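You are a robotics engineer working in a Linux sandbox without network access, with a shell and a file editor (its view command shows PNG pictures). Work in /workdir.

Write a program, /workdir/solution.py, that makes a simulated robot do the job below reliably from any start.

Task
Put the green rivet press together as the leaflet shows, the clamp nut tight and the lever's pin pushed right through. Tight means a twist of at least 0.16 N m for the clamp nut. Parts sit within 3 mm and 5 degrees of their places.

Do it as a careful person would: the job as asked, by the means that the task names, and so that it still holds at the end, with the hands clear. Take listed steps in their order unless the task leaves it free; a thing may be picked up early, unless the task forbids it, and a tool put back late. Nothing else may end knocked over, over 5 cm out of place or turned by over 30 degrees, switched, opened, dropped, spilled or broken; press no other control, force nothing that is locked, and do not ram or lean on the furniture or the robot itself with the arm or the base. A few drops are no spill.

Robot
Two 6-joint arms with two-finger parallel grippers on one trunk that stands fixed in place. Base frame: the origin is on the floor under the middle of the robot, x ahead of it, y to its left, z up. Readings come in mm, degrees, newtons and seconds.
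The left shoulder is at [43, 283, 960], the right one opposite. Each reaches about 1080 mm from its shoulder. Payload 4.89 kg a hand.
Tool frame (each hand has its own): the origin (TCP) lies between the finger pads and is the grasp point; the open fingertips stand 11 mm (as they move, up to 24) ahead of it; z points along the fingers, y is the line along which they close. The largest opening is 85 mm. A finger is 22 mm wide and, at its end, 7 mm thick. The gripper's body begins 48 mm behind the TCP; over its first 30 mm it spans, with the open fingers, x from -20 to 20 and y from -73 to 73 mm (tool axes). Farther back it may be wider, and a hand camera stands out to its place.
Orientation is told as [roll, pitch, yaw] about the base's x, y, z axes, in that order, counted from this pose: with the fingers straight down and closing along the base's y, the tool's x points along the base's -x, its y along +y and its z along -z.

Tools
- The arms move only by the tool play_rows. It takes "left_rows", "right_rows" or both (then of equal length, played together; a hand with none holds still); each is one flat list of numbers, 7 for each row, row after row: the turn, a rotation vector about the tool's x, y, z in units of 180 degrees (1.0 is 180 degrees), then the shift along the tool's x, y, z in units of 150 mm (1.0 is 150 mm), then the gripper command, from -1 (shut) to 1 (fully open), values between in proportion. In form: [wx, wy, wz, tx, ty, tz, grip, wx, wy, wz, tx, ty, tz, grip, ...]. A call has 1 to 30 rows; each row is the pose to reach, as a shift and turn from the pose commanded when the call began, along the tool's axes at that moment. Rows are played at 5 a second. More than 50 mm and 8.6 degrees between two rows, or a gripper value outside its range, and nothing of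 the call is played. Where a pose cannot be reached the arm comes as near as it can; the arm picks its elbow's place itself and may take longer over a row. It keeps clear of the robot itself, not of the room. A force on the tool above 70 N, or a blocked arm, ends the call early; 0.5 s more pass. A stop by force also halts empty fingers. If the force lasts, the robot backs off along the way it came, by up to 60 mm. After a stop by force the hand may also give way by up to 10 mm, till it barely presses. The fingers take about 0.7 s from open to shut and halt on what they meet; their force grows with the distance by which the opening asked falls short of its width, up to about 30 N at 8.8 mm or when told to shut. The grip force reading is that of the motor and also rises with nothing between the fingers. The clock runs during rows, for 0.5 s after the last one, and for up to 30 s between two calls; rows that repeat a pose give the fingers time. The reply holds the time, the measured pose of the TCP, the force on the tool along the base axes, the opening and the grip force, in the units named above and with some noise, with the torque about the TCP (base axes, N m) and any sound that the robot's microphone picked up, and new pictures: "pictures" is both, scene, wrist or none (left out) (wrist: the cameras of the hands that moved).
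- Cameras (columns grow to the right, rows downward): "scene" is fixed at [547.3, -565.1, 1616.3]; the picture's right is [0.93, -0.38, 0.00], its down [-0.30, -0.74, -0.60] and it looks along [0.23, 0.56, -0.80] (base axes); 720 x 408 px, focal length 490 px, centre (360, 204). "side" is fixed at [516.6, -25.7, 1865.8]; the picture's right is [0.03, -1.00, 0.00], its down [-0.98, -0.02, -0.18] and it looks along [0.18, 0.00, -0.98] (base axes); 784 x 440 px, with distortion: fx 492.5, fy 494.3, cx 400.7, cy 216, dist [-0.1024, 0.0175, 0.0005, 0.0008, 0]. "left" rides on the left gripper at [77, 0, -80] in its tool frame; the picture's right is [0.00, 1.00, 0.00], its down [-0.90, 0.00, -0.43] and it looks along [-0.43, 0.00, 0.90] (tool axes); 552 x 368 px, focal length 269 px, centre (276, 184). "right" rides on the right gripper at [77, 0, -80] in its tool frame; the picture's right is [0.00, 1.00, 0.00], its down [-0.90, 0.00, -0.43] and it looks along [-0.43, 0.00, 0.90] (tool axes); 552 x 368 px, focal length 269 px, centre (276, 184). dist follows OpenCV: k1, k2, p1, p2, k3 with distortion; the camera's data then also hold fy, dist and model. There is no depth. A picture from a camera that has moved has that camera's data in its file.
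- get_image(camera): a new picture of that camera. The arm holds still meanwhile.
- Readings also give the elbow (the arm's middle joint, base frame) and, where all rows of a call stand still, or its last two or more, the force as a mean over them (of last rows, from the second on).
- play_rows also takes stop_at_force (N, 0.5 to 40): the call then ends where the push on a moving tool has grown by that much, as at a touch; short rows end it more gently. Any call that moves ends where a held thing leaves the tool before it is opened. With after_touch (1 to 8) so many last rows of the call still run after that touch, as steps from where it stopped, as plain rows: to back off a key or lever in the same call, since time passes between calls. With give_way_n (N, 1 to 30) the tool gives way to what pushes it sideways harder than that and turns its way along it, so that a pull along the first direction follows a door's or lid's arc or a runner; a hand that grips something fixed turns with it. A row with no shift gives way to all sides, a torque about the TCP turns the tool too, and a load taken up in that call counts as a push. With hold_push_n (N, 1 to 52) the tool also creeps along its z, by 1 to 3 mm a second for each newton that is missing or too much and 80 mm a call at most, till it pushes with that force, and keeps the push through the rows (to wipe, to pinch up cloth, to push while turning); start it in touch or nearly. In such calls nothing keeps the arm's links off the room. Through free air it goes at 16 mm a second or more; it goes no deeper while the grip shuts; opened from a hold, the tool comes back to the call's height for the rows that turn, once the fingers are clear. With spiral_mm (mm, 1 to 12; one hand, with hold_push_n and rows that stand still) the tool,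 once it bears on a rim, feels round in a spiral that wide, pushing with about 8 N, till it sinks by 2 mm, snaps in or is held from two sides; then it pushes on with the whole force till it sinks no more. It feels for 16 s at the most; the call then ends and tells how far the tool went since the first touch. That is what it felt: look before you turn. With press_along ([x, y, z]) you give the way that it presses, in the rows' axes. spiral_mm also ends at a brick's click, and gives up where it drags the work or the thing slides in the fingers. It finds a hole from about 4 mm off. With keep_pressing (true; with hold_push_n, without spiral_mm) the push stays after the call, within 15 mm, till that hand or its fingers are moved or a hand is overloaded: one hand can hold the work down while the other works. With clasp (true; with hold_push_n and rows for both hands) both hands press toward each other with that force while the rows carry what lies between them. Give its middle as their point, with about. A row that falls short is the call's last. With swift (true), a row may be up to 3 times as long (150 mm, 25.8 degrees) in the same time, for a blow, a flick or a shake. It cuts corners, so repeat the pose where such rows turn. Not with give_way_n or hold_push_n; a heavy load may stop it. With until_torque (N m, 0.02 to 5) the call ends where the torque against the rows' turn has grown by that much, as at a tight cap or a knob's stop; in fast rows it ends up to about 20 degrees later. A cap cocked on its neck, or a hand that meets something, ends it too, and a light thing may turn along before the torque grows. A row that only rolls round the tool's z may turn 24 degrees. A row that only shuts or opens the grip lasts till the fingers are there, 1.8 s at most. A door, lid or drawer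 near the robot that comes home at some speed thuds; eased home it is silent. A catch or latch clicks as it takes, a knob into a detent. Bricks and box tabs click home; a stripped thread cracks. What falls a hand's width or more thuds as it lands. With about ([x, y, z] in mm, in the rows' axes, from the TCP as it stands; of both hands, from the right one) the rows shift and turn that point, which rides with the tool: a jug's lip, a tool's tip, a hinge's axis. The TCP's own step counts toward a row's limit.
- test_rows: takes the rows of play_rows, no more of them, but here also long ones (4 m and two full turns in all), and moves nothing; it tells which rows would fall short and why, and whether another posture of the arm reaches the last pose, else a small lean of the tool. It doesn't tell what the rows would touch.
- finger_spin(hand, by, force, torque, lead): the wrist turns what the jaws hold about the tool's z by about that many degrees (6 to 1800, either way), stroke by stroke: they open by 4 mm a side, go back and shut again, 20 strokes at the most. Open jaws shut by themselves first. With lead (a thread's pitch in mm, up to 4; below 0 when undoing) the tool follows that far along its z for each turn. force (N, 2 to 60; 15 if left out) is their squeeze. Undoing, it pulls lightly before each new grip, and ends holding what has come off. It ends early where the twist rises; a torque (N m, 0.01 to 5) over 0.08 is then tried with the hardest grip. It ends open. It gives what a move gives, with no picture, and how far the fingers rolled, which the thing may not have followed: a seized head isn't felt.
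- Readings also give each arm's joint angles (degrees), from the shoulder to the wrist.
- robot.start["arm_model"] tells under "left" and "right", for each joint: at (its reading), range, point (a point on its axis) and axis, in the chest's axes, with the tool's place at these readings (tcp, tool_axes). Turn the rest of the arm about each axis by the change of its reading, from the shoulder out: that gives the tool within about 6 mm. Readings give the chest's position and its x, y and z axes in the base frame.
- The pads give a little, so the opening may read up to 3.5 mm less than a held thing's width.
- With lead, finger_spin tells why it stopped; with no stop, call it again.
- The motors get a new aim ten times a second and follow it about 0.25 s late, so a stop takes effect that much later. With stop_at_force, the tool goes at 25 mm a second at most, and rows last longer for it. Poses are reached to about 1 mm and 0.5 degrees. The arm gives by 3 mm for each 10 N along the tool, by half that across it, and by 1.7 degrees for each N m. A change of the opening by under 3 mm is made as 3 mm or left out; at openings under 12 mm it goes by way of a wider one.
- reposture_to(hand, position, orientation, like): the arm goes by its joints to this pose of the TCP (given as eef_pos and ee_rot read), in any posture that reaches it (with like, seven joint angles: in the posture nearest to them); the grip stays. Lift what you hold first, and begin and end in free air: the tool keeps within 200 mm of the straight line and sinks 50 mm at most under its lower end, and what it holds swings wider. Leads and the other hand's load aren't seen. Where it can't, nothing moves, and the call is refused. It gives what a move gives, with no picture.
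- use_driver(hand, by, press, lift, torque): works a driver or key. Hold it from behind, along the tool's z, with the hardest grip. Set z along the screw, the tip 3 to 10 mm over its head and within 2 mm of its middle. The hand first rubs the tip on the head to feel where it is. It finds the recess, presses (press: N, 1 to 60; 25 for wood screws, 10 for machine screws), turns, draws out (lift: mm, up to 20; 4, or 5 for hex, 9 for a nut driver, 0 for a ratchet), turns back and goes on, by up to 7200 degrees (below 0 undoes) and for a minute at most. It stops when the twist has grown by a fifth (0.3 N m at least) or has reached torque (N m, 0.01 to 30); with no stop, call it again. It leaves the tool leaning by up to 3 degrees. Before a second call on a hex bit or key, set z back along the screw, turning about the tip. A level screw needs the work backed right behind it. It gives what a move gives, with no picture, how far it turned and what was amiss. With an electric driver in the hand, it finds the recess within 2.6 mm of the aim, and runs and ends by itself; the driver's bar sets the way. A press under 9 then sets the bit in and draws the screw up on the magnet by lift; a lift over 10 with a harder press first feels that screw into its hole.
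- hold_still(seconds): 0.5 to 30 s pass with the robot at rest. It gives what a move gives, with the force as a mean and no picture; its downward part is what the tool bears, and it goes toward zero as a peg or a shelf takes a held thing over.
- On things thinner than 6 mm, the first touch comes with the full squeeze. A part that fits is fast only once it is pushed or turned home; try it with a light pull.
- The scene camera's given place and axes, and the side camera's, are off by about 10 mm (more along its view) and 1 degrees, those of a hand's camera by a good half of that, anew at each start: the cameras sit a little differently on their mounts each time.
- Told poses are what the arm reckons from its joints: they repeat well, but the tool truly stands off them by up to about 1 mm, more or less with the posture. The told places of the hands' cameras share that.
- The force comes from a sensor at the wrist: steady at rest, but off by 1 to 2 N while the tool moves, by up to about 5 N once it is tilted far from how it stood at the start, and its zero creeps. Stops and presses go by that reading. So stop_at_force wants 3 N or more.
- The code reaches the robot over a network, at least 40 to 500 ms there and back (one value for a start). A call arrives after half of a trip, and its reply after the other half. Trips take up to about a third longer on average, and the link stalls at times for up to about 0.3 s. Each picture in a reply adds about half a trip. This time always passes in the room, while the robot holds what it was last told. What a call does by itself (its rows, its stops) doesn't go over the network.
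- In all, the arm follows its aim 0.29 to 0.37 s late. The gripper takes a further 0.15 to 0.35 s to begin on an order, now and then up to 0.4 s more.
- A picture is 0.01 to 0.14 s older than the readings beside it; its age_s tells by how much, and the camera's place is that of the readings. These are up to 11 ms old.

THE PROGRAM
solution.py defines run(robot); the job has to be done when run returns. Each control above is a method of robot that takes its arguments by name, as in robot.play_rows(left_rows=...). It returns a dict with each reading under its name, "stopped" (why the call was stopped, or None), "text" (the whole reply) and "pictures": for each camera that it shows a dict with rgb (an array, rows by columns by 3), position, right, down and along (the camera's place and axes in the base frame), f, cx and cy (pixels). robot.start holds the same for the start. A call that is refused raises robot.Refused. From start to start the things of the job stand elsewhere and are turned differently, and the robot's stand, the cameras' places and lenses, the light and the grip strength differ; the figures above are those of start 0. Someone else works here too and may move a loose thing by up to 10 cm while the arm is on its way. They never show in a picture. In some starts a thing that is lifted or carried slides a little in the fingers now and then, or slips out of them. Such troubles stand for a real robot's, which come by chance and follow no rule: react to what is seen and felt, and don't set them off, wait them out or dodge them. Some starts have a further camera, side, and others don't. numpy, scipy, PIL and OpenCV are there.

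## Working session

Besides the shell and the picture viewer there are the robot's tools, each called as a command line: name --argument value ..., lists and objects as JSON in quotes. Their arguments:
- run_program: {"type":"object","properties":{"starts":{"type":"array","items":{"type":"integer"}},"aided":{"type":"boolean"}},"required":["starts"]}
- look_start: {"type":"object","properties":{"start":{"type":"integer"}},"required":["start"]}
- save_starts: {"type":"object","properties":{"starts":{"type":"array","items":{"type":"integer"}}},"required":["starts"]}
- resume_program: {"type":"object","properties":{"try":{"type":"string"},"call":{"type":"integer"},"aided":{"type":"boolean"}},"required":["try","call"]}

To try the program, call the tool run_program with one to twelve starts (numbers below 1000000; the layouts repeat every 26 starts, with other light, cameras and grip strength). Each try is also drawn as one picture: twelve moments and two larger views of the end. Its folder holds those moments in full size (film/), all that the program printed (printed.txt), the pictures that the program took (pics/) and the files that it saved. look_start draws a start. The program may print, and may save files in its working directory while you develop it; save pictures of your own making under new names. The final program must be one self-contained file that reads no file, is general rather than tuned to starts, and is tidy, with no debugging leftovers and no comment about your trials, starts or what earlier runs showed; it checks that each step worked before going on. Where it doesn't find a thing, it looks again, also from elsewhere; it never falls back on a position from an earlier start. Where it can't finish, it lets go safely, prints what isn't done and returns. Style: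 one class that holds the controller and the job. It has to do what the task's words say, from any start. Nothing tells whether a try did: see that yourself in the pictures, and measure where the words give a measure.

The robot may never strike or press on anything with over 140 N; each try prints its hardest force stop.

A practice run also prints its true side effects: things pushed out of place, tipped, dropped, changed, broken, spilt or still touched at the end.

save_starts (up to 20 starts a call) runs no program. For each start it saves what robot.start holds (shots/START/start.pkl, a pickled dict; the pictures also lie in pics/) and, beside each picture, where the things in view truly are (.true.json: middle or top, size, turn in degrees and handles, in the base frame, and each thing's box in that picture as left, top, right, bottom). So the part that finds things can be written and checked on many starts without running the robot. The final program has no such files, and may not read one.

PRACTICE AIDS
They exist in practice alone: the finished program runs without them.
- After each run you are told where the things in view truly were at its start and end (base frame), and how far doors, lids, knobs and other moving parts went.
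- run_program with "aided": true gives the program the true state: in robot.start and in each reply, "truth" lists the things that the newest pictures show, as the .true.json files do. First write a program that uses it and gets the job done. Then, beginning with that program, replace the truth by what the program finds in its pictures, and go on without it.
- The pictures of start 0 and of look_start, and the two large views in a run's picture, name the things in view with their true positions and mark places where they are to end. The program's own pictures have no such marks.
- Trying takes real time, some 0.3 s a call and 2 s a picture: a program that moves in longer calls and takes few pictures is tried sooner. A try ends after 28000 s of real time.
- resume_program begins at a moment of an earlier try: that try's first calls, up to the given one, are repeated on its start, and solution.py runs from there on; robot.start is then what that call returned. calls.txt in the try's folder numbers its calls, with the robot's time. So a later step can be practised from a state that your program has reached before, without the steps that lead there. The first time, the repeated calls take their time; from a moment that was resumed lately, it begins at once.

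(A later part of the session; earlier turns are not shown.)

```bash
cd /workdir && ls && ls runs | tail -20 && wc -l src/* && cat src/1_shapes.py src/2_motion.py
```

```text
data
old
pics
runs
shots
solution.py
src
start0
tmp
tools
025_start5
025_start6
025_start7
025_start8
026_start5
027_start8
028_start8
029_start8
030_start0
031_start0
031_start1
031_start2
031_start4
031_start6
031_start7
032_start0
033_start0
034_start1
035_start1
036_start1
  451 src/1_shapes.py
  136 src/2_motion.py
  152 src/3_planning.py
  404 src/4_vision.py
  448 src/5_job.py
 1591 total
"""Puts the green rivet press together with a two-armed robot.

Lengths are in mm, angles in degrees, forces in N. A pose is a 4x4 matrix.
The things are found by fitting their known shapes to the hand cameras' pictures.
"""
from contextlib import suppress
from functools import lru_cache
from itertools import product, takewhile
from types import SimpleNamespace

import cv2
import numpy as np
from scipy.spatial import ConvexHull, cKDTree
from scipy.spatial.transform import Rotation


# ---------------------------------------------------------------- poses

def shift(*offset):
    pose = np.eye(4)
    pose[:3, 3] = np.ravel(offset)
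    return pose


def spin(vector):
    """The rotation about a vector by its length in degrees."""
    pose = np.eye(4)
    pose[:3, :3] = cv2.Rodrigues(np.radians(np.array(vector, float)))[0]
    return pose


def turn(axis, angle):
    return spin(np.eye(3)['xyz'.index(axis)] * angle)


def spin_of(pose):
    return np.degrees(Rotation.from_matrix(pose[:3, :3]).as_rotvec())


def about(point, rotation):
    return shift(point) @ rotation @ shift(-np.asarray(point, float))


def apply(pose, points):
    return np.asarray(points, float) @ pose[:3, :3].T + pose[:3, 3]


def invert(pose):
    return np.linalg.inv(pose)


def length(vectors):
    return np.linalg.norm(vectors, axis=-1)


def unit(vectors):
    return vectors / (length(vectors)[..., None] + 1e-12)


def bearing(vector):
    return np.degrees(np.arctan2(vector[1], vector[0]))


def wrap(angle):
    return (angle + 180) % 360 - 180


def swing(start, end):
    """The rotation vector of the shortest turn from one direction to another."""
    axis = np.cross(start, end)
    return unit(axis) * np.degrees(np.arctan2(length(axis), np.dot(start, end)))


def nudge(twist):
    return shift(twist[:3]) @ spin(twist[3:])


def flat_poses(places):
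    """Poses for rows of x, y and yaw."""
    poses = np.tile(np.eye(4), (len(places), 1, 1))
    poses[:, :3, :3] = Rotation.from_euler('z', places[:, 2:], degrees=True).as_matrix()
    poses[:, :2, 3] = places[:, :2]
    return poses


def attitude(yaw, lean=0):
    """The tool with its camera at the back and its fingers leaning from straight down toward the yaw."""
    return turn('z', yaw) @ turn('y', 180 - lean)


# ---------------------------------------------------------------- shapes

def polygon(radius, sides):
    angles = 2 * np.pi * np.arange(sides) / sides
    return radius * np.column_stack([np.cos(angles), np.sin(angles)])


def prism(colour, outline, low, high, edges='lsh', at=np.eye(4), radius=None, bore=None):
    """A convex solid, drawn out along z. Of its edges the low, side or high ones show in a picture."""
    outline = np.array(outline, float)
    outline = outline[ConvexHull(outline).vertices]
    normals = unit(np.roll(outline, -1, 0) - outline)[:, ::-1] * [1, -1]
    walls = np.column_stack([normals, np.zeros(len(normals)), -(normals * outline).sum(1)])
    planes = np.vstack([walls, [0, 0, -1, low], [0, 0, 1, -high]])
    corners = [np.column_stack([outline, np.full(len(outline), z)]) for z in (low, high)]
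    return SimpleNamespace(colour=colour, planes=planes @ invert(at), normals=normals, edges=edges, at=at,
                           corners=[apply(at, c) for c in corners], outline=outline, low=low, high=high,
                           radius=radius, bore=bore)


def box(colour, xs, ys, zs, **more):
    return prism(colour, [(x, y) for x in xs for y in ys], *zs, **more)


def rod(colour, radius, low, high, **more):
    return prism(colour, polygon(radius, 16), low, high, radius=radius, **more)


def stroke(start, end, step):
    """Points along a line, each with the line's direction."""
    count = max(2, int(length(end - start) / step))
    share = (np.arange(count)[:, None] + 1) / (count + 1)
    return np.hstack([start + share * (end - start), np.tile(unit(end - start), (count, 1))])


def circle(at, radius, step):
    around = np.pad(polygon(1, max(12, int(2 * np.pi * radius / step))), ((0, 0), (0, 1)))
    return np.hstack([apply(at, radius * around), np.cross([0, 0, 1], around) @ at[:3, :3].T])


def surface(solid, step):
    """Points spread over a solid's faces, each with the face's normal."""
    def spread(low, high):
        return np.linspace(low, high, 2 * int(np.ceil((high - low) / step)) + 1)[1::2]

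    found = []
    for start, end, normal in zip(solid.outline, np.roll(solid.outline, -1, 0), solid.normals):
        found += [(*(start + unit(end - start) * far), z, *normal, 0)
                  for far in spread(0, length(end - start)) for z in spread(solid.low, solid.high)]
    for x in spread(solid.outline[:, 0].min(), solid.outline[:, 0].max()):
        for y in spread(solid.outline[:, 1].min(), solid.outline[:, 1].max()):
            if (((x, y) - solid.outline) * solid.normals).sum(1).max() < 0 and np.hypot(x, y) >= (solid.bore or 0):
                found += [(x, y, solid.low, 0, 0, -1), (x, y, solid.high, 0, 0, 1)]
    found = np.array(found)
    return np.hstack([apply(solid.at, found[:, :3]), found[:, 3:] @ solid.at[:3, :3].T])


def shape(solids, holes=(), step=2.0, ribbed=False):
    """Gathers solids, the most eye-catching first, into a shape with points on its edges and surface.

    Of a ribbed shape only the silhouette is to be trusted."""
    edges = [circle(at, radius, step) for at, radius in holes]
    for solid in solids:
        for side, z, corners in zip('lh', (solid.low, solid.high), solid.corners):
            if side in solid.edges and solid.radius:
                edges.append(circle(solid.at @ shift(0, 0, z), solid.radius, step))
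            elif side in solid.edges:
                edges += [stroke(a, b, step) for a, b in zip(corners, np.roll(corners, 1, 0))]
            if side in solid.edges and solid.bore:
                edges.append(circle(solid.at @ shift(0, 0, z), solid.bore, step))
        if 's' in solid.edges and not solid.radius:
            edges += [stroke(a, b, step) for a, b in zip(*solid.corners)]
    skins = [surface(solid, 1.5 * step) for solid in solids]
    skin = np.vstack(skins)
    colours = np.concatenate([np.full(len(points), COLOURS.index(solid.colour))
                              for solid, points in zip(solids, skins)])
    outside = distance(solids, skin[:, :3] + 0.5 * skin[:, 3:]) > 0
    corners = np.vstack([c for solid in solids for c in solid.corners])
    first = solids[0]
    wider = first.outline + (3 + 2 * step) * unit(first.normals + np.roll(first.normals, 1, 0))
    wider = np.column_stack([wider, np.full(len(wider), first.high)])
    halo = np.vstack([stroke(a, b, 4 * step) for a, b in zip(wider, np.roll(wider, 1, 0))])
    halo = np.hstack([apply(first.at, halo[:, :3]), np.cross([0, 0, 1], halo[:, 3:]) @ first.at[:3, :3].T])
    middle = (corners.min(0) + corners.max(0)) / 2
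    return SimpleNamespace(solids=solids, edges=edges, skin=skin[outside], colours=colours[outside], step=step,
                           corners=corners, halo=halo, middle=middle, ribbed=ribbed,
                           span=length(corners - middle).max(),
                           cloud=np.vstack([skin[outside, :3], corners] + [e[::2, :3] for e in edges]))


def distance(solids, points):
    """How far each point lies outside the solids, never too much; below zero inside."""
    return np.min([(solid.planes[:, :3] @ points.T + solid.planes[:, 3:]).max(0) for solid in solids], axis=0)


def screened(solids, points, eye, grow):
    """Tells of each point whether one of the solids stands between it and the eye."""
    hidden = np.zeros(len(points), bool)
    for solid in solids:
        near = solid.planes[:, :3] @ points.T + solid.planes[:, 3:] - grow
        far = solid.planes[:, :3] @ eye[:, None] + solid.planes[:, 3:] - grow
        crossing = near / (near - far + 1e-12)
        enters = np.where(near > far, crossing, 0).max(0)
        leaves = np.where(near > far, 1, crossing).min(0)
        hidden |= np.maximum(enters, 0) < np.minimum(leaves, 1)
    return hidden


def outline_of(form, eye):
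    """Points and directions on a shape's edges and round sides as seen from the eye, and their edges' numbers."""
    edges = list(form.edges)
    for solid in form.solids:
        if solid.radius and 's' in solid.edges:
            local = apply(invert(solid.at), eye)
            opening = np.arccos(min(1, solid.radius / (length(local[:2]) + 1e-9)))
            for angle in np.arctan2(local[1], local[0]) + np.array([opening, -opening]):
                x, y = solid.radius * np.cos(angle), solid.radius * np.sin(angle)
                edges.append(stroke(*apply(solid.at, [(x, y, solid.low), (x, y, solid.high)]), form.step))
    if form.ribbed:
        edges = [edge[~screened(form.solids, 2 * edge[:, :3] - eye, eye, -0.25)] for edge in edges]
    numbers = np.repeat(np.arange(len(edges)), [len(edge) for edge in edges])
    edges = np.vstack(edges)
    return edges[:, :3], edges[:, 3:], numbers


COLOURS = ('bench', 'wood', 'green', 'brass', 'blue', 'red', 'black', 'steel', 'paper')
ALONG_X = turn('y', 90)
ALONG_Y = turn('x', -90)
FORK = 12.75
HANDLE = 11.85
PLATE = 20

SHAPES = {
    'base': shape(
        [box('green', (-50, 140), (-50, 50), (-PLATE, 0)),
         rod('steel', 12.5, 0, 87, edges='s'), rod('steel', 10.5, 87, 89, edges=''),
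         rod('steel', 4, 89, 109, edges='h'), rod('steel', 4, 0, 78, edges='s', at=shift(-30, 0, 0))],
        [(shift(100, 0, 0), 6.25)], step=3),
    'block': shape(
        [box('wood', (-25, 85), (-22, 22), (-50, 0))], [(shift(60, 0, 0), 8)], step=3),
    'cradle': shape(
        [box('wood', (-55, 55), (-14, 14), (0, 8))]
        + [box('wood', (x - 7, x + 7), ys, (8, 16)) for x in (-48, 48) for ys in ((-14, -6.4), (6.4, 14))]),
    'leaflet': shape(
        [box('paper', (0, 297), (-210, 210), (-2, 0), edges='h', at=turn('y', -63)),
         prism('paper', [(3, 0), (135, -260), (193, 0)], -208, 208, edges='', at=ALONG_Y)], step=10),
    'die': shape(
        [rod('brass', 10.95, 14.1, 32.6), rod('brass', 9.5, 32.6, 34.3, edges='h'),
         rod('brass', 5.8, 1, 14.1, edges='ls'), rod('brass', 4.8, 0, 1, edges='')], step=1.5),
    'guard': shape(
        [rod('brass', 22, 0, 18, edges='sh', bore=18.3), rod('brass', 22, 0, 5, edges='l', bore=11.6)]),
    'collar': shape(
        [rod('black', 18.85, 0, 60.2, bore=12.9)]),
    'head': shape(
        [box('green', (-42, 120), (-21, 21), (0, 30)),
         box('green', (52, 74), (-FORK, -5.75), (30, 92.5), edges='sh'),
         box('green', (52, 74), (5.75, FORK), (30, 92.5), edges='sh')],
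        [(shift(0, 0, 30), 12.9), (shift(-30, 0, 30), 4.6), (shift(100, 0, 32), 12)]
        + [(shift(63, y, 82) @ ALONG_Y, 4.5) for y in (-FORK, FORK)], step=2.5),
    'nut': shape(
        [rod('black', 20.5, 4, 16, bore=4.2), rod('black', 16, 0, 4, edges='l')]),
    'spring': shape(
        [rod('blue', 10.65, 1.4, 29.2, bore=8.2), rod('blue', 8.5, 0, 30, edges='')], step=1.5, ribbed=True),
    'ram': shape(
        [rod('steel', 13.9, 82.1, 93.1), rod('steel', 13, 93.1, 94.2, edges='h'), rod('steel', 6.9, 12, 82.1, edges='s'),
         rod('brass', 5.4, 0.8, 8, edges='ls'), rod('steel', 6, 8, 12, edges=''), rod('brass', 4.6, 0, 1, edges='')]),
    'lever': shape(
        [rod('red', HANDLE, 126, 210, edges='ls', at=ALONG_X), rod('red', 9, 210, 215.5, edges='h', at=ALONG_X),
         box('steel', (-10.1, 129), (-4.9, 4.9), (-8.7, 8.7))],
        [(shift(0, y, 0) @ ALONG_Y, 4.6) for y in (-4.9, 4.9)], step=2.5),
    'pin': shape(
        [prism('brass', polygon(9.15, 6), -25.8, 0), rod('steel', 4, 0, 28, edges='s'),
         rod('steel', 3.1, 28, 31.5, edges='h')], step=1.2),
}


def fingertip(gap):
    """How far the fingertips stand ahead of the grasp point."""
    return np.sqrt(57 ** 2 - (gap / 2 - 5.2) ** 2) - 32.1


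@lru_cache(maxsize=None)
def hand_solids(gap):
    """The hand in its tool frame: two pads first, then fingers, links, body and camera."""
    inner, tip = gap / 2, fingertip(gap)
    outlines = [
        (11, [(inner, tip), (inner + 7.5, tip), (inner + 7.5, tip - 38), (inner, tip - 38)]),
        (11, [(inner + 7, tip - 2), (inner + 14, tip - 5), (inner + 16, tip - 38), (inner + 7, tip - 38)]),
        (15, [(inner + 2, tip - 38), (inner + 33, tip - 38), (max(70, inner + 33), -62), (50, -92), (12, -92)]),
        (20, [(inner + 2, tip - 40), (inner + 14, tip - 40), (inner + 14, tip - 52), (30, -80), (8, -80), (8, -52)])]
    sideways = ALONG_X @ turn('z', 90)
    fingers = [prism('black', np.array(outline) * (side, 1), -width, width, at=sideways)
               for width, outline in outlines for side in (1, -1)]
    return fingers + [box('black', (-20, 20), (-42, 42), (-80, -48)),
                      prism('black', polygon(45, 12), -200, -78),
                      box('black', (30, 100), (-22, 22), (-118, -74))]


@lru_cache(maxsize=None)
def hand_corners(gap):
    return np.vstack([corners for solid in hand_solids(gap) for corners in solid.corners])


@lru_cache(maxsize=None)
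def hand_cloud(gap):
    return np.vstack([hand_corners(gap)] + [surface(solid, 12)[:, :3] for solid in hand_solids(gap)])


# ---------------------------------------------------------------- pictures

def ramp(values, low, high):
    return np.clip((values - low) / (high - low), 0, 1)


def colour_maps(rgb, bench):
    """For each of COLOURS, how much each pixel looks like it, judged against the bench's colour."""
    red, green, blue = cv2.split(np.log((cv2.GaussianBlur(rgb, (0, 0), 0.9) + 8) / (bench + 8)))
    vivid = np.clip(0.35 + 2.2 * np.log((bench[0] + 8) / (bench[2] + 8)), 0.7, 1.25)
    warm, cool, light = (red - green) / vivid, (blue - green) / vivid, (red + green + blue) / 3
    maps = {'blue': ramp(cool, 0.28, 0.48) * ramp(-warm, 0.2, 0.35), 'red': ramp(warm, 0.3, 0.55)}
    maps['green'] = ramp(-warm - 0.4 * np.maximum(cool, 0), 0.08, 0.22) * (1 - maps['blue'])
    maps['brass'] = ramp(-cool - 0.15 * np.maximum(-light, 0), 0.25, 0.55) * (1 - maps['red'])
    plain = 1 - np.max(list(maps.values()), axis=0)
    grey = ramp(cool - warm, 0.09, 0.22)
    maps['black'] = plain * np.maximum(grey * ramp(-light, 0.05, 0.3), ramp(-light, 0.8, 1.2))
    maps['steel'] = maps['paper'] = plain * grey * ramp(light, -0.25, 0)
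    maps['bench'] = plain * (1 - grey) * ramp(light, -1.0, -0.6)
    slope = np.hypot(cv2.Sobel(light, cv2.CV_32F, 1, 0), cv2.Sobel(light, cv2.CV_32F, 0, 1))
    maps['wood'] = plain * ramp(slope, 0.1, 0.5)
    return np.array([maps[colour] for colour in COLOURS], np.float16)


def nearest_edges(image, pixels, normals, reach):
    """Along each normal, the way to the most telling edge within reach, and that edge's strength."""
    if not len(pixels):
        return np.zeros((2, 0))
    way = np.arange(-reach - 1.5, reach + 1.51, 0.25)
    profile = 0
    for aside in (-0.8, 0, 0.8):
        spots = (pixels + aside * normals[:, ::-1] * [1, -1])[:, None] + normals[:, None] * way[:, None]
        profile = profile + cv2.remap(image, spots.astype(np.float32), None, cv2.INTER_CUBIC,
                                      borderMode=cv2.BORDER_REPLICATE) / 3
    slope, way = length(profile[:, 4:] - profile[:, :-4]), way[3:-3]
    before, peak, after = slope[:, :-2], slope[:, 1:-1], slope[:, 2:]
    worth = peak * ((peak >= before) & (peak > after)) * np.exp(-0.8 * (way / reach) ** 2)
    best = np.arange(len(pixels)), worth.argmax(1)
    bend = np.minimum(before[best] - 2 * peak[best] + after[best], -1e-6)
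    found = worth[best] > 0
    return found * (way[best[1]] + 0.125 * (before[best] - after[best]) / bend), found * peak[best]


def robust_step(jacobian, found, slack, strain, reach, most=np.inf):
    """The change that best lays the edges on those found, outliers aside, and the share that then fits.

    As the errors along an edge go together, a picture counts for no more than the most points."""
    misses = np.concatenate([edges.misses for edges in found])
    weights = np.concatenate([edges.weights for edges in found])
    say = np.concatenate([edges.weights / max(1, edges.weights.sum() / most) for edges in found])
    stiffness, scale, step = np.power(slack, -2.0), max(0.4, reach / 4), np.zeros(len(slack))
    for _ in range(8):
        trust = say / (scale ** 2 + (misses - jacobian @ step) ** 2) / 3
        step = np.linalg.solve(jacobian.T @ (jacobian * trust[:, None]) + np.diag(stiffness),
                               jacobian.T @ (trust * misses) - stiffness * strain)
    hits = np.minimum(2 * weights, 1) * (abs(misses - jacobian @ step) < 0.8)
    shares = np.concatenate([edges.shares for edges in found])
    return step, hits @ shares / (shares.sum() + found[0].wanted)


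def leverage(found, frame):
    """How matched edge points move across their edges as they are shifted and turned in a frame."""
    pull = found.pull @ frame[:3, :3]
    return np.hstack([pull, np.radians(np.cross(apply(invert(frame), found.points), pull))])


def camera_pose(shot):
    pose = shift(shot['position'])
    pose[:3, :3] = Rotation.from_matrix(np.transpose([shot['right'], shot['down'], shot['along']])).as_matrix()
    return pose


# ---------------------------------------------------------------- the job

def seat(parent, pose, depth, way=(0, 0, -1), search=polygon(1.8, 6)):
    """A part's place on its parent, the way that it goes in there, and how far before it may first touch.

    The search lists the sideways offsets at which to try again if it meets a rim."""
    way = unit(np.array(way, float))
    across = np.array([0, 1, 0] if way[0] else [1, 0, 0])
    return SimpleNamespace(parent=parent, pose=pose, depth=depth, way=way,
                           search=np.array(search) @ [across, np.cross(way, across)])


def grip(point, width, across=None, cost=0, lean=10, leeway=60, facing=(0, 0, 0)):
    """Where the pads close on a part, and along which of its axes; with none, across its round side.

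    To fit the part, the hand has to lean about that much and face that way along it, so as to see its leading end."""
    return SimpleNamespace(point=point, width=width, across=across, cost=cost, lean=lean, leeway=leeway, facing=facing)


def spare(point, width, across=None, cost=2):
    """A grip that serves only to shift a part about on the bench."""
    return grip(point, width, across, cost, leeway=0)


def rest(roll=0, pitch=0, height=0):
    """The attitude in which a part may rest, and how high over the bench."""
    return turn('y', pitch) @ turn('x', roll), height


SEATS = {
    'die': seat('base', shift(100, 0, -14), 14),
    'guard': seat('base', shift(100, 0, 0), 20),
    'collar': seat('base', shift(0, 0, 0), 109),
    'head': seat('base', shift(0, 0, 60), 49),
    'nut': seat('base', shift(0, 0, 98.5), 10.5, search=np.vstack([polygon(1.3, 6), polygon(2.4, 10)])),
    'spring': seat('head', shift(100, 0, 30), 2),
    'ram': seat('head', shift(100, 0, -22), 82),
    'lever': seat('head', shift(63, 0, 82) @ turn('y', -4), 21.5, way=(-4, 0, -1),
                  search=[(1.1, 0), (-1.1, 0), (2.2, 0), (-2.2, 0)]),
    'pin': seat('head', shift(63, -FORK, 82) @ ALONG_Y, 32, way=(0, 1, 0), search=polygon(1.6, 6)),
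}
GRIPS = {
    'die': [grip((0, 0, 26), 22), spare((0, 0, 20), 22), spare((0, 0, 17), 34, 2)],
    'guard': [grip((0, 0, 11), 44), spare((0, 0, 6), 44)],
    'collar': [grip((0, 0, 51), 38), spare((0, 0, 30), 60, 2)],
    'head': [grip((28, 0, 19), 42, 1), grip((63, 0, 78), 25.5, 1, cost=3), spare((63, 0, 78), 22, 0)],
    'nut': [grip((0, 0, 11), 41), spare((0, 0, 6), 41)],
    'spring': [grip((0, 0, 22), 22), spare((0, 0, 15), 30, 2)],
    'ram': [grip((0, 0, 88), 28), spare((0, 0, 66), 14)],
    'lever': [grip((108, 0, 1), 10, 1, lean=20, leeway=11, facing=(-1, 0, 0)),
              grip((90, 0, 1), 10, 1, cost=1, lean=25, leeway=6, facing=(-1, 0, 0)),
              spare((75, 0, 1), 10, 1), spare((55, 0, 1), 10, 1), spare((142, 0, 0), 23.4, cost=5)],
    'pin': [grip((0, 0, -14), 18, lean=15, facing=(0, 0, 1)), spare((0, 0, 15), 8), spare((0, 0, 3), 58, 2)],
}
RESTS = {name: [rest()] for name in SEATS}
RESTS.update(die=[rest(height=36)], lever=[rest(pitch=-1.1), rest(pitch=3.2, height=0.3)], pin=[rest(90)])
STOPS = {name: [rest(), rest(90)] for name in SEATS}
STOPS.update(head=[rest()], ram=[rest(84.75), rest()], lever=[rest(pitch=-1.1)], pin=[rest(90)])
FALLS = {
    'die': [rest(), rest(90), rest(180)],
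    'guard': [rest(90), rest(180)],
    'collar': [rest(90)],
    'head': [rest(90), rest(-90)],
    'nut': [rest(90), rest(180)],
    'spring': [rest(90)],
    'ram': [rest(84.75), rest(180)],
    'lever': [rest(90, -2.7)],
    'pin': [rest()],
}
ROUND = ('die', 'guard', 'collar', 'nut', 'spring', 'ram', 'pin')
PLAINEST_FIRST = ('head', 'lever', 'collar', 'guard', 'spring', 'nut', 'die', 'ram', 'pin')
REVERSIBLE = ('collar', 'spring')
HANDS = ('left', 'right')
WIDE = 85
LONGEST_STRETCH = 812
STEEPEST = -0.57
PICTURE_WORTH = 30
EDGE_WORTH = 14
PITCH = 1.25
TIGHT = 0.23
LEVER_DROOP = 2.2


class RivetPress:
    """The controller and the job. A step that goes wrong raises RuntimeError and is then tried afresh."""

    def __init__(self, robot):
        start = robot.start
        self.robot, self.reply = robot, start
        self.troubles = RuntimeError, ValueError, robot.Refused
        self.shoulder = {hand: np.add(start['chest position'], start['arm_model'][hand]['point'][0])
                         for hand in HANDS}
        self.aim = {hand: self.tool(hand) for hand in HANDS}
        self.opening = dict.fromkeys(HANDS, WIDE)
        self.held = {}
        self.mount = {hand: invert(self.tool(hand)) @ camera_pose(start['pictures'][hand]) for hand in HANDS}
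        self.mount_error = {hand: np.eye(4) for hand in HANDS}
        self.bench_colour = {}
        self.bench = None
        self.views = []
        self.where = {}
        self.last_seen = {}
        self.handled = set()
        self.mishaps = dict.fromkeys(SEATS, 0)
        self.done = set()

    # ------------------------------------------------------------ moving

    def tool(self, hand):
        roll, pitch, yaw = self.reply[hand + '_ee_rot']
        return shift(self.reply[hand + '_eef_pos']) @ turn('z', yaw) @ turn('y', pitch) @ turn('x', roll) @ attitude(0)

    def gap(self, hand):
        return self.reply[hand + '_finger_gap']

    def posture(self, hand, pose):
        """How far the arm is stretched and its wrist rolled at a pose, and where its wrist joints then are."""
        wrist = apply(pose, (0, 0, -242))
        arm, side = wrist - self.shoulder[hand], np.sign(self.shoulder[hand][1])
        heading = bearing(arm) + side * np.degrees(np.arcsin(134.3 / length(arm[:2])))
        ahead, aside = turn('z', heading)[:3, :2].T
        link = unit(np.cross(pose[:3, 2], aside))
        bend = arm - 100 * link
        roll = bearing([-pose[:3, 0] @ link, pose[:3, 1] @ link])
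        return SimpleNamespace(stretch=np.hypot(bend @ ahead, bend[2]), roll=roll, yaw=heading - roll,
                               joints=wrist + [0 * link, -100 * link, 127 * side * aside - 100 * link])

    def within_reach(self, hand, pose):
        """The pose, drawn toward the shoulder as far as the arm's length demands."""
        inward = unit((self.shoulder[hand] - pose[:3, 3]) * [1, 1, 0])
        return shift(1.1 * inward * max(0, self.posture(hand, pose).stretch - LONGEST_STRETCH)) @ pose

    def route(self, hand, start, end, pace=35, twirl=7):
        """Poses from one to another in even steps; the wrist turns the way that its joint allows."""
        ends = []
        for pose in (start, end):
            tilt, near = swing([0, 0, -1], pose[:3, 2]), self.posture(hand, pose).yaw
            yaw = bearing(-(spin(-tilt) @ pose)[:3, 0])
            ends.append(np.array([*pose[:3, 3], *tilt, near + wrap(yaw - near)]))
        change = ends[1] - ends[0]
        count = int(max(length(change[:3]) / pace, (length(change[3:6]) + abs(change[6])) / twirl)) + 1
        return [shift(at[:3]) @ spin(at[3:6]) @ attitude(at[6]) for at in np.linspace(*ends, count + 1)[1:]]

    def follow(self, hand, poses, **options):
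        """Plays poses as rows and tells whether they ran to their end."""
        while poses:
            steps = [invert(self.aim[hand]) @ pose for pose in poses[:30]]
            steps = list(takewhile(lambda step: length(spin_of(step)) < 160, steps))
            rows = [float(value) for step in steps
                    for value in (*spin_of(step) / 180, *step[:3, 3] / 150, 2 * self.opening[hand] / WIDE - 1)]
            self.reply = self.robot.play_rows(**{hand + '_rows': rows}, **options)
            strayed = self.reply['stopped'] or 'hold_push_n' in options
            self.aim[hand] = self.tool(hand) if strayed else poses[len(steps) - 1]
            if hand in self.held:
                self.where[self.held[hand].name] = self.tool(hand) @ invert(self.held[hand].grip)
            if self.reply['stopped']:
                return False
            poses = poses[len(steps):]
        return True

    def move(self, hand, goal, pace=35, twirl=7, **options):
        return self.follow(hand, self.route(hand, self.aim[hand], goal, pace, twirl) + [goal], **options)

    def move_by(self, hand, offset, **options):
        return self.move(hand, shift(offset) @ self.aim[hand], **options)

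    def set_fingers(self, hand, opening):
        self.opening[hand] = min(opening, WIDE)
        self.follow(hand, [self.aim[hand]] * 3)

    def settle(self, hand, goal):
        """Moves a short way through free air and makes up for any sag or drift."""
        for _ in range(3):
            self.move(hand, goal, pace=15)
            miss = invert(goal) @ self.tool(hand)
            if length(miss[:3, 3]) < 0.8 and length(spin_of(miss)) < 0.5:
                return
            self.aim[hand] = self.tool(hand)
        if length(miss[:3, 3]) > 3:
            raise RuntimeError(f'the {hand} hand does not get to where it should')

    def travel(self, hand, goal):
        """Goes to a pose over all that is in the way, no higher than needed."""
        start, cloud, ways = self.aim[hand], self.obstacles(hand), []
        gap = round(self.held[hand].width if hand in self.held else self.opening[hand])

        def room(poses):
            return min(self.clearance(hand, pose, gap, cloud, self.held.get(hand)) for pose in poses)

        for height in max(start[2, 3], goal[2, 3]) + np.arange(0, 260, 20):
            corners = [start] + [shift(0, 0, height - end[2, 3]) @ end for end in (start, goal)] + [goal]
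            up, across, down = ([self.within_reach(hand, pose) for pose in self.route(hand, *leg, pace=25)]
                                for leg in zip(corners, corners[1:]))
            ways.append((min(room(across), 15 * room(up[2:] + down), 18), up + across + down))
            if ways[-1][0] >= 18:
                break
        margin, poses = max(ways, key=lambda way: way[0])
        if margin < 1:
            raise RuntimeError(f'there is no free way for the {hand} hand')
        if not self.follow(hand, poses):
            raise RuntimeError(f'the {hand} hand was stopped on its way')
        self.settle(hand, goal)

    def park(self, hand, *work):
        """Takes a hand out of the way of the other and of its work; a loaded one stays over the bench."""
        spot, side = self.shoulder[hand] + [460, 0, 100], np.sign(self.shoulder[hand][1])
        if hand in self.held:
            busy = max(side * pose[1, 3] for pose in (self.aim[self.other(hand)], *work))
            spot = self.bench.outline[:, 0].min() + 140, side * np.clip(busy + 300, 355, 560), self.bench.high + 200
        if length(self.aim[hand][:3, 3] - spot) > 10:
            self.travel(hand, shift(spot) @ attitude(0))

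    def other(self, hand):
        return HANDS[1 - HANDS.index(hand)]

    def free_hands(self):
        return [hand for hand in HANDS if hand not in self.held]
```

```bash
cd /workdir && cat src/3_planning.py
```

```text
    # ------------------------------------------------------------ planning

    def obstacles(self, hand=None, without=None):
        """Points on all that a hand has to keep clear of, each with an extra margin."""
        skipped = (without, hand in self.held and self.held[hand].name)
        clouds = [(apply(pose, SHAPES[name].cloud), 12 if name == 'leaflet' else 0)
                  for name, pose in self.where.items() if name not in skipped]
        if hand:
            clouds.append((apply(self.aim[self.other(hand)], hand_cloud(round(self.gap(self.other(hand))))), 6))
        return np.vstack([np.pad(points, ((0, 0), (0, 1)), constant_values=margin) for points, margin in clouds])

    def clearance(self, hand, pose, gap, cloud, load=None):
        """How near the hand, its wrist and its load come to the bench or to a point of the cloud; 40 at most."""
        bodies = [(hand_solids(gap), hand_corners(gap), pose)]
        if load:
            bodies.append((SHAPES[load.name].solids, SHAPES[load.name].corners, pose @ invert(load.grip)))
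        room = [40]
        for solids, corners, frame in bodies:
            points = apply(invert(frame), cloud[:, :3])
            near = np.maximum(corners.min(0) - points, points - corners.max(0)).max(1) < 40 + cloud[:, 3]
            room.append((distance(solids, points[near]) - cloud[near, 3]).min(initial=40))
            room.append(3 * (apply(frame, corners)[:, 2].min() - self.bench.high) - 2 if self.bench else 40)
        joints = self.posture(hand, pose).joints
        high = cloud[cloud[:, 2] > joints[:, 2].min() - 110]
        room.append((length(high[:, None, :3] - joints) - high[:, 3:]).min(initial=200) - 66)
        return min(room)

    def bother(self, hand, pose, way_out, gaps, cloud):
        """What speaks against gripping or letting go at a pose that is reached along a way; inf if it can't be."""
        postures = [self.posture(hand, shift(share * way_out) @ pose) for share in (0, 1)]
        stretch, roll = max(p.stretch for p in postures), max(abs(p.roll) for p in postures)
        if stretch > LONGEST_STRETCH - 6 or roll > 165:
            return np.inf
        room = self.clearance(hand, pose, gaps[0], cloud)
        for share in np.linspace(0, 1, 2 + int(length(way_out) / 25)):
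            if room > 1.2:
                room = min(room, self.clearance(hand, shift(share * way_out) @ pose, gaps[1], cloud))
        if room <= 1.2:
            return np.inf
        return 6 / room + max(0, stretch - 770) / 20 + (roll / 160) ** 2 / 2 + 6 * abs(pose[2, 1])

    def grasps(self, name, pose):
        """The ways to take a thing at a pose, the most natural first; after a mishap, in a looser order."""
        found, axis, readings = [], pose[:3, 0 if name == 'lever' else 2], [pose]
        whims = np.random.default_rng(self.mishaps[name])
        if name in REVERSIBLE and abs(axis[2]) < 0.9:
            readings.append(pose @ about(SHAPES[name].middle, turn('x', 180)))
        for spot, held in product(GRIPS[name], readings):
            centre, standing = apply(held, spot.point), spot.across is None and abs(axis[2]) > 0.9
            if spot.across is None:
                yaws = range(0, 360, 15) if standing else bearing(axis) + np.array([0, 180])
            else:
                across = held[:3, spot.across]
                held = about(centre, spin(swing(across, across * [1, 1, 0]))) @ held
                yaws = bearing(across) + np.array([90, -90]) if abs(across[2]) < 0.3 else []
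            for yaw, lean, bite in product(yaws, (10, 15, 0, 20, 30, 40, 45, -10, -20, -30, -45), (7, 5.5, 4, 2.5)):
                ahead = bite if standing and abs(lean) < 40 else bite - 8 * abs(np.sin(np.radians(lean)))
                tool = shift(centre) @ attitude(yaw, lean) @ shift(0, 0, ahead - fingertip(spot.width))
                averted = turn('z', yaw)[:3, 0] @ pose[:3, :3] @ spot.facing < -0.5
                found.append(SimpleNamespace(
                    name=name, width=spot.width, grip=invert(held) @ tool, reach=invert(pose) @ tool,
                    cost=spot.cost + abs(lean - spot.lean) / 20 + (7 - bite) ** 2 / 10
                    + 3 * whims.random() * min(self.mishaps[name], 2),
                    fitting=abs(lean - spot.lean) < spot.leeway and not averted))
        return sorted(found, key=lambda grasp: grasp.cost)

    def taking(self, hand, grasp, pose, cloud):
        """The bother of taking a thing by a grasp, and how far to open the fingers for it."""
        own = apply(invert(grasp.reach), SHAPES[grasp.name].cloud)
        width = round(grasp.width)
        options = [(np.inf, WIDE)]
        if distance(hand_solids(width)[4:], own).min() > 1.5:
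            options = [(self.bother(hand, pose @ grasp.reach, np.array([0, 0, 55]), (width, width + play), cloud)
                        + 8 / play, width + play) for play in (18, 9)]
        return min(options)

    def best_goal(self, hand, hold, width, goals, way_out, cloud, known):
        """Of the poses at which a thing may be set, the one that suits the hand's hold best, after its bother."""
        options, width, tools = [(np.inf, None)], round(width), goals @ hold
        downward = tools[:, 2, 2] < STEEPEST
        for goal, tool in zip(goals[downward], tools[downward]):
            key = (hand, width, *tool[:3].round(1).ravel())
            if key not in known:
                known[key] = self.bother(hand, tool, way_out, (width, width + 9), cloud)
            options.append((known[key], goal))
        return min(options, key=lambda option: option[0])

    def plan(self, name, pose, hands, stops=None, takings=None):
        """The best hand and grasp to take a part from a pose to its place or else to one of the stops, or None."""
        goals, way_out = self.places(name) if stops is None else (stops, np.array([0, 0, 55]))
        cloud, known, best = self.obstacles(without=name), {}, SimpleNamespace(cost=1000)
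        takings = {} if takings is None else takings
        for (number, grasp), hand in product(enumerate(self.grasps(name, pose)), hands):
            if (grasp.cost + 1 > best.cost or (stops is None and not grasp.fitting)
                    or (goals @ grasp.grip)[:, 2, 2].min() > STEEPEST):
                continue
            if (number, hand) not in takings:
                takings[number, hand] = self.taking(hand, grasp, pose, cloud)
            taking, opening = takings[number, hand]
            if grasp.cost + taking + 0.2 < best.cost:
                setting, goal = self.best_goal(hand, grasp.grip, grasp.width, goals, way_out, cloud, known)
                if grasp.cost + taking + setting < best.cost:
                    best = SimpleNamespace(**{**vars(grasp), 'cost': grasp.cost + taking + setting},
                                           hand=hand, goal=goal, opening=opening, final=stops is None)
        return best if best.cost < 1000 else None

    def places(self, name):
        """The poses in which a part sits right, and the way out from there to where it is lined up."""
        place, parent = SEATS[name], self.where[SEATS[name].parent]
        poses = [parent @ place.pose @ turn('z', angle) for angle in range(0, 360, 15 if name in ROUND else 360)]
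        return np.array(poses), -parent[:3, :3] @ place.way * (place.depth + 7)

    def free_spots(self, name, near):
        """Points on the bench with room all round for a thing and a hand, the nearest to a point first."""
        spots = np.mgrid[400:1200:30, -600:600:30, 1:2].reshape(3, -1).T
        spots = spots[distance([self.bench], spots * [1, 1, 0] + [0, 0, 300]) < -45 - SHAPES[name].span / 2, :2]
        room = cKDTree(self.obstacles(without=name)[:, :2]).query(spots)[0] - SHAPES[name].span
        order = np.argsort(length(spots - near[:2]) + 8 * np.maximum(0, 50 - room))
        chosen = []
        for spot in spots[order][room[order] > 15]:
            if all(length(spot - other) > 70 for other in chosen):
                chosen.append(spot)
        return chosen[:6]

    def on_bench(self, name, resting, spot, yaw):
        pose = turn('z', yaw) @ resting @ shift(-SHAPES[name].middle)
        return shift(*spot, self.bench.high - apply(pose, SHAPES[name].corners)[:, 2].min()) @ pose

    def relay(self, name, hands):
        """A plan to shift a part on the bench, best to where one of the hands gets it to its place; or None."""
        goal, takings, makeshift = self.places(name)[0][0], {}, None
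        spots = self.free_spots(name, goal[:3, 3] * [0.8, 0.5, 0])
        for (resting, _), spot in product(STOPS[name], spots):
            upright = name in ROUND and resting[2, 2] > 0.9
            heading = bearing(goal[:3, 0]) if name not in ROUND else 90
            for yaw in [0] if upright else heading + np.array([0, 45, -45, 90, -90, 180]):
                stop = self.on_bench(name, resting, spot, yaw)
                stops = np.array([stop @ turn('z', angle) for angle in range(0, 360, 30 if name in ROUND else 360)])
                first = self.plan(name, self.where[name], self.free_hands(), stops, takings)
                if first and self.plan(name, first.goal, hands):
                    return first
                makeshift = makeshift or first
        return makeshift

    def make_room(self, name):
        """A plan to take away the loose part that lies nearest to this one, or None."""
        tree = cKDTree(apply(self.where[name], SHAPES[name].cloud))
        loose = (set(SEATS) & set(self.where)) - self.done - {name} - {load.name for load in self.held.values()}
        _, nearest = min([(60, '')] + [(tree.query(apply(self.where[other], SHAPES[other].cloud))[0].min(), other)
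                                       for other in loose])
        return self.relay(nearest, HANDS) if nearest else None
```

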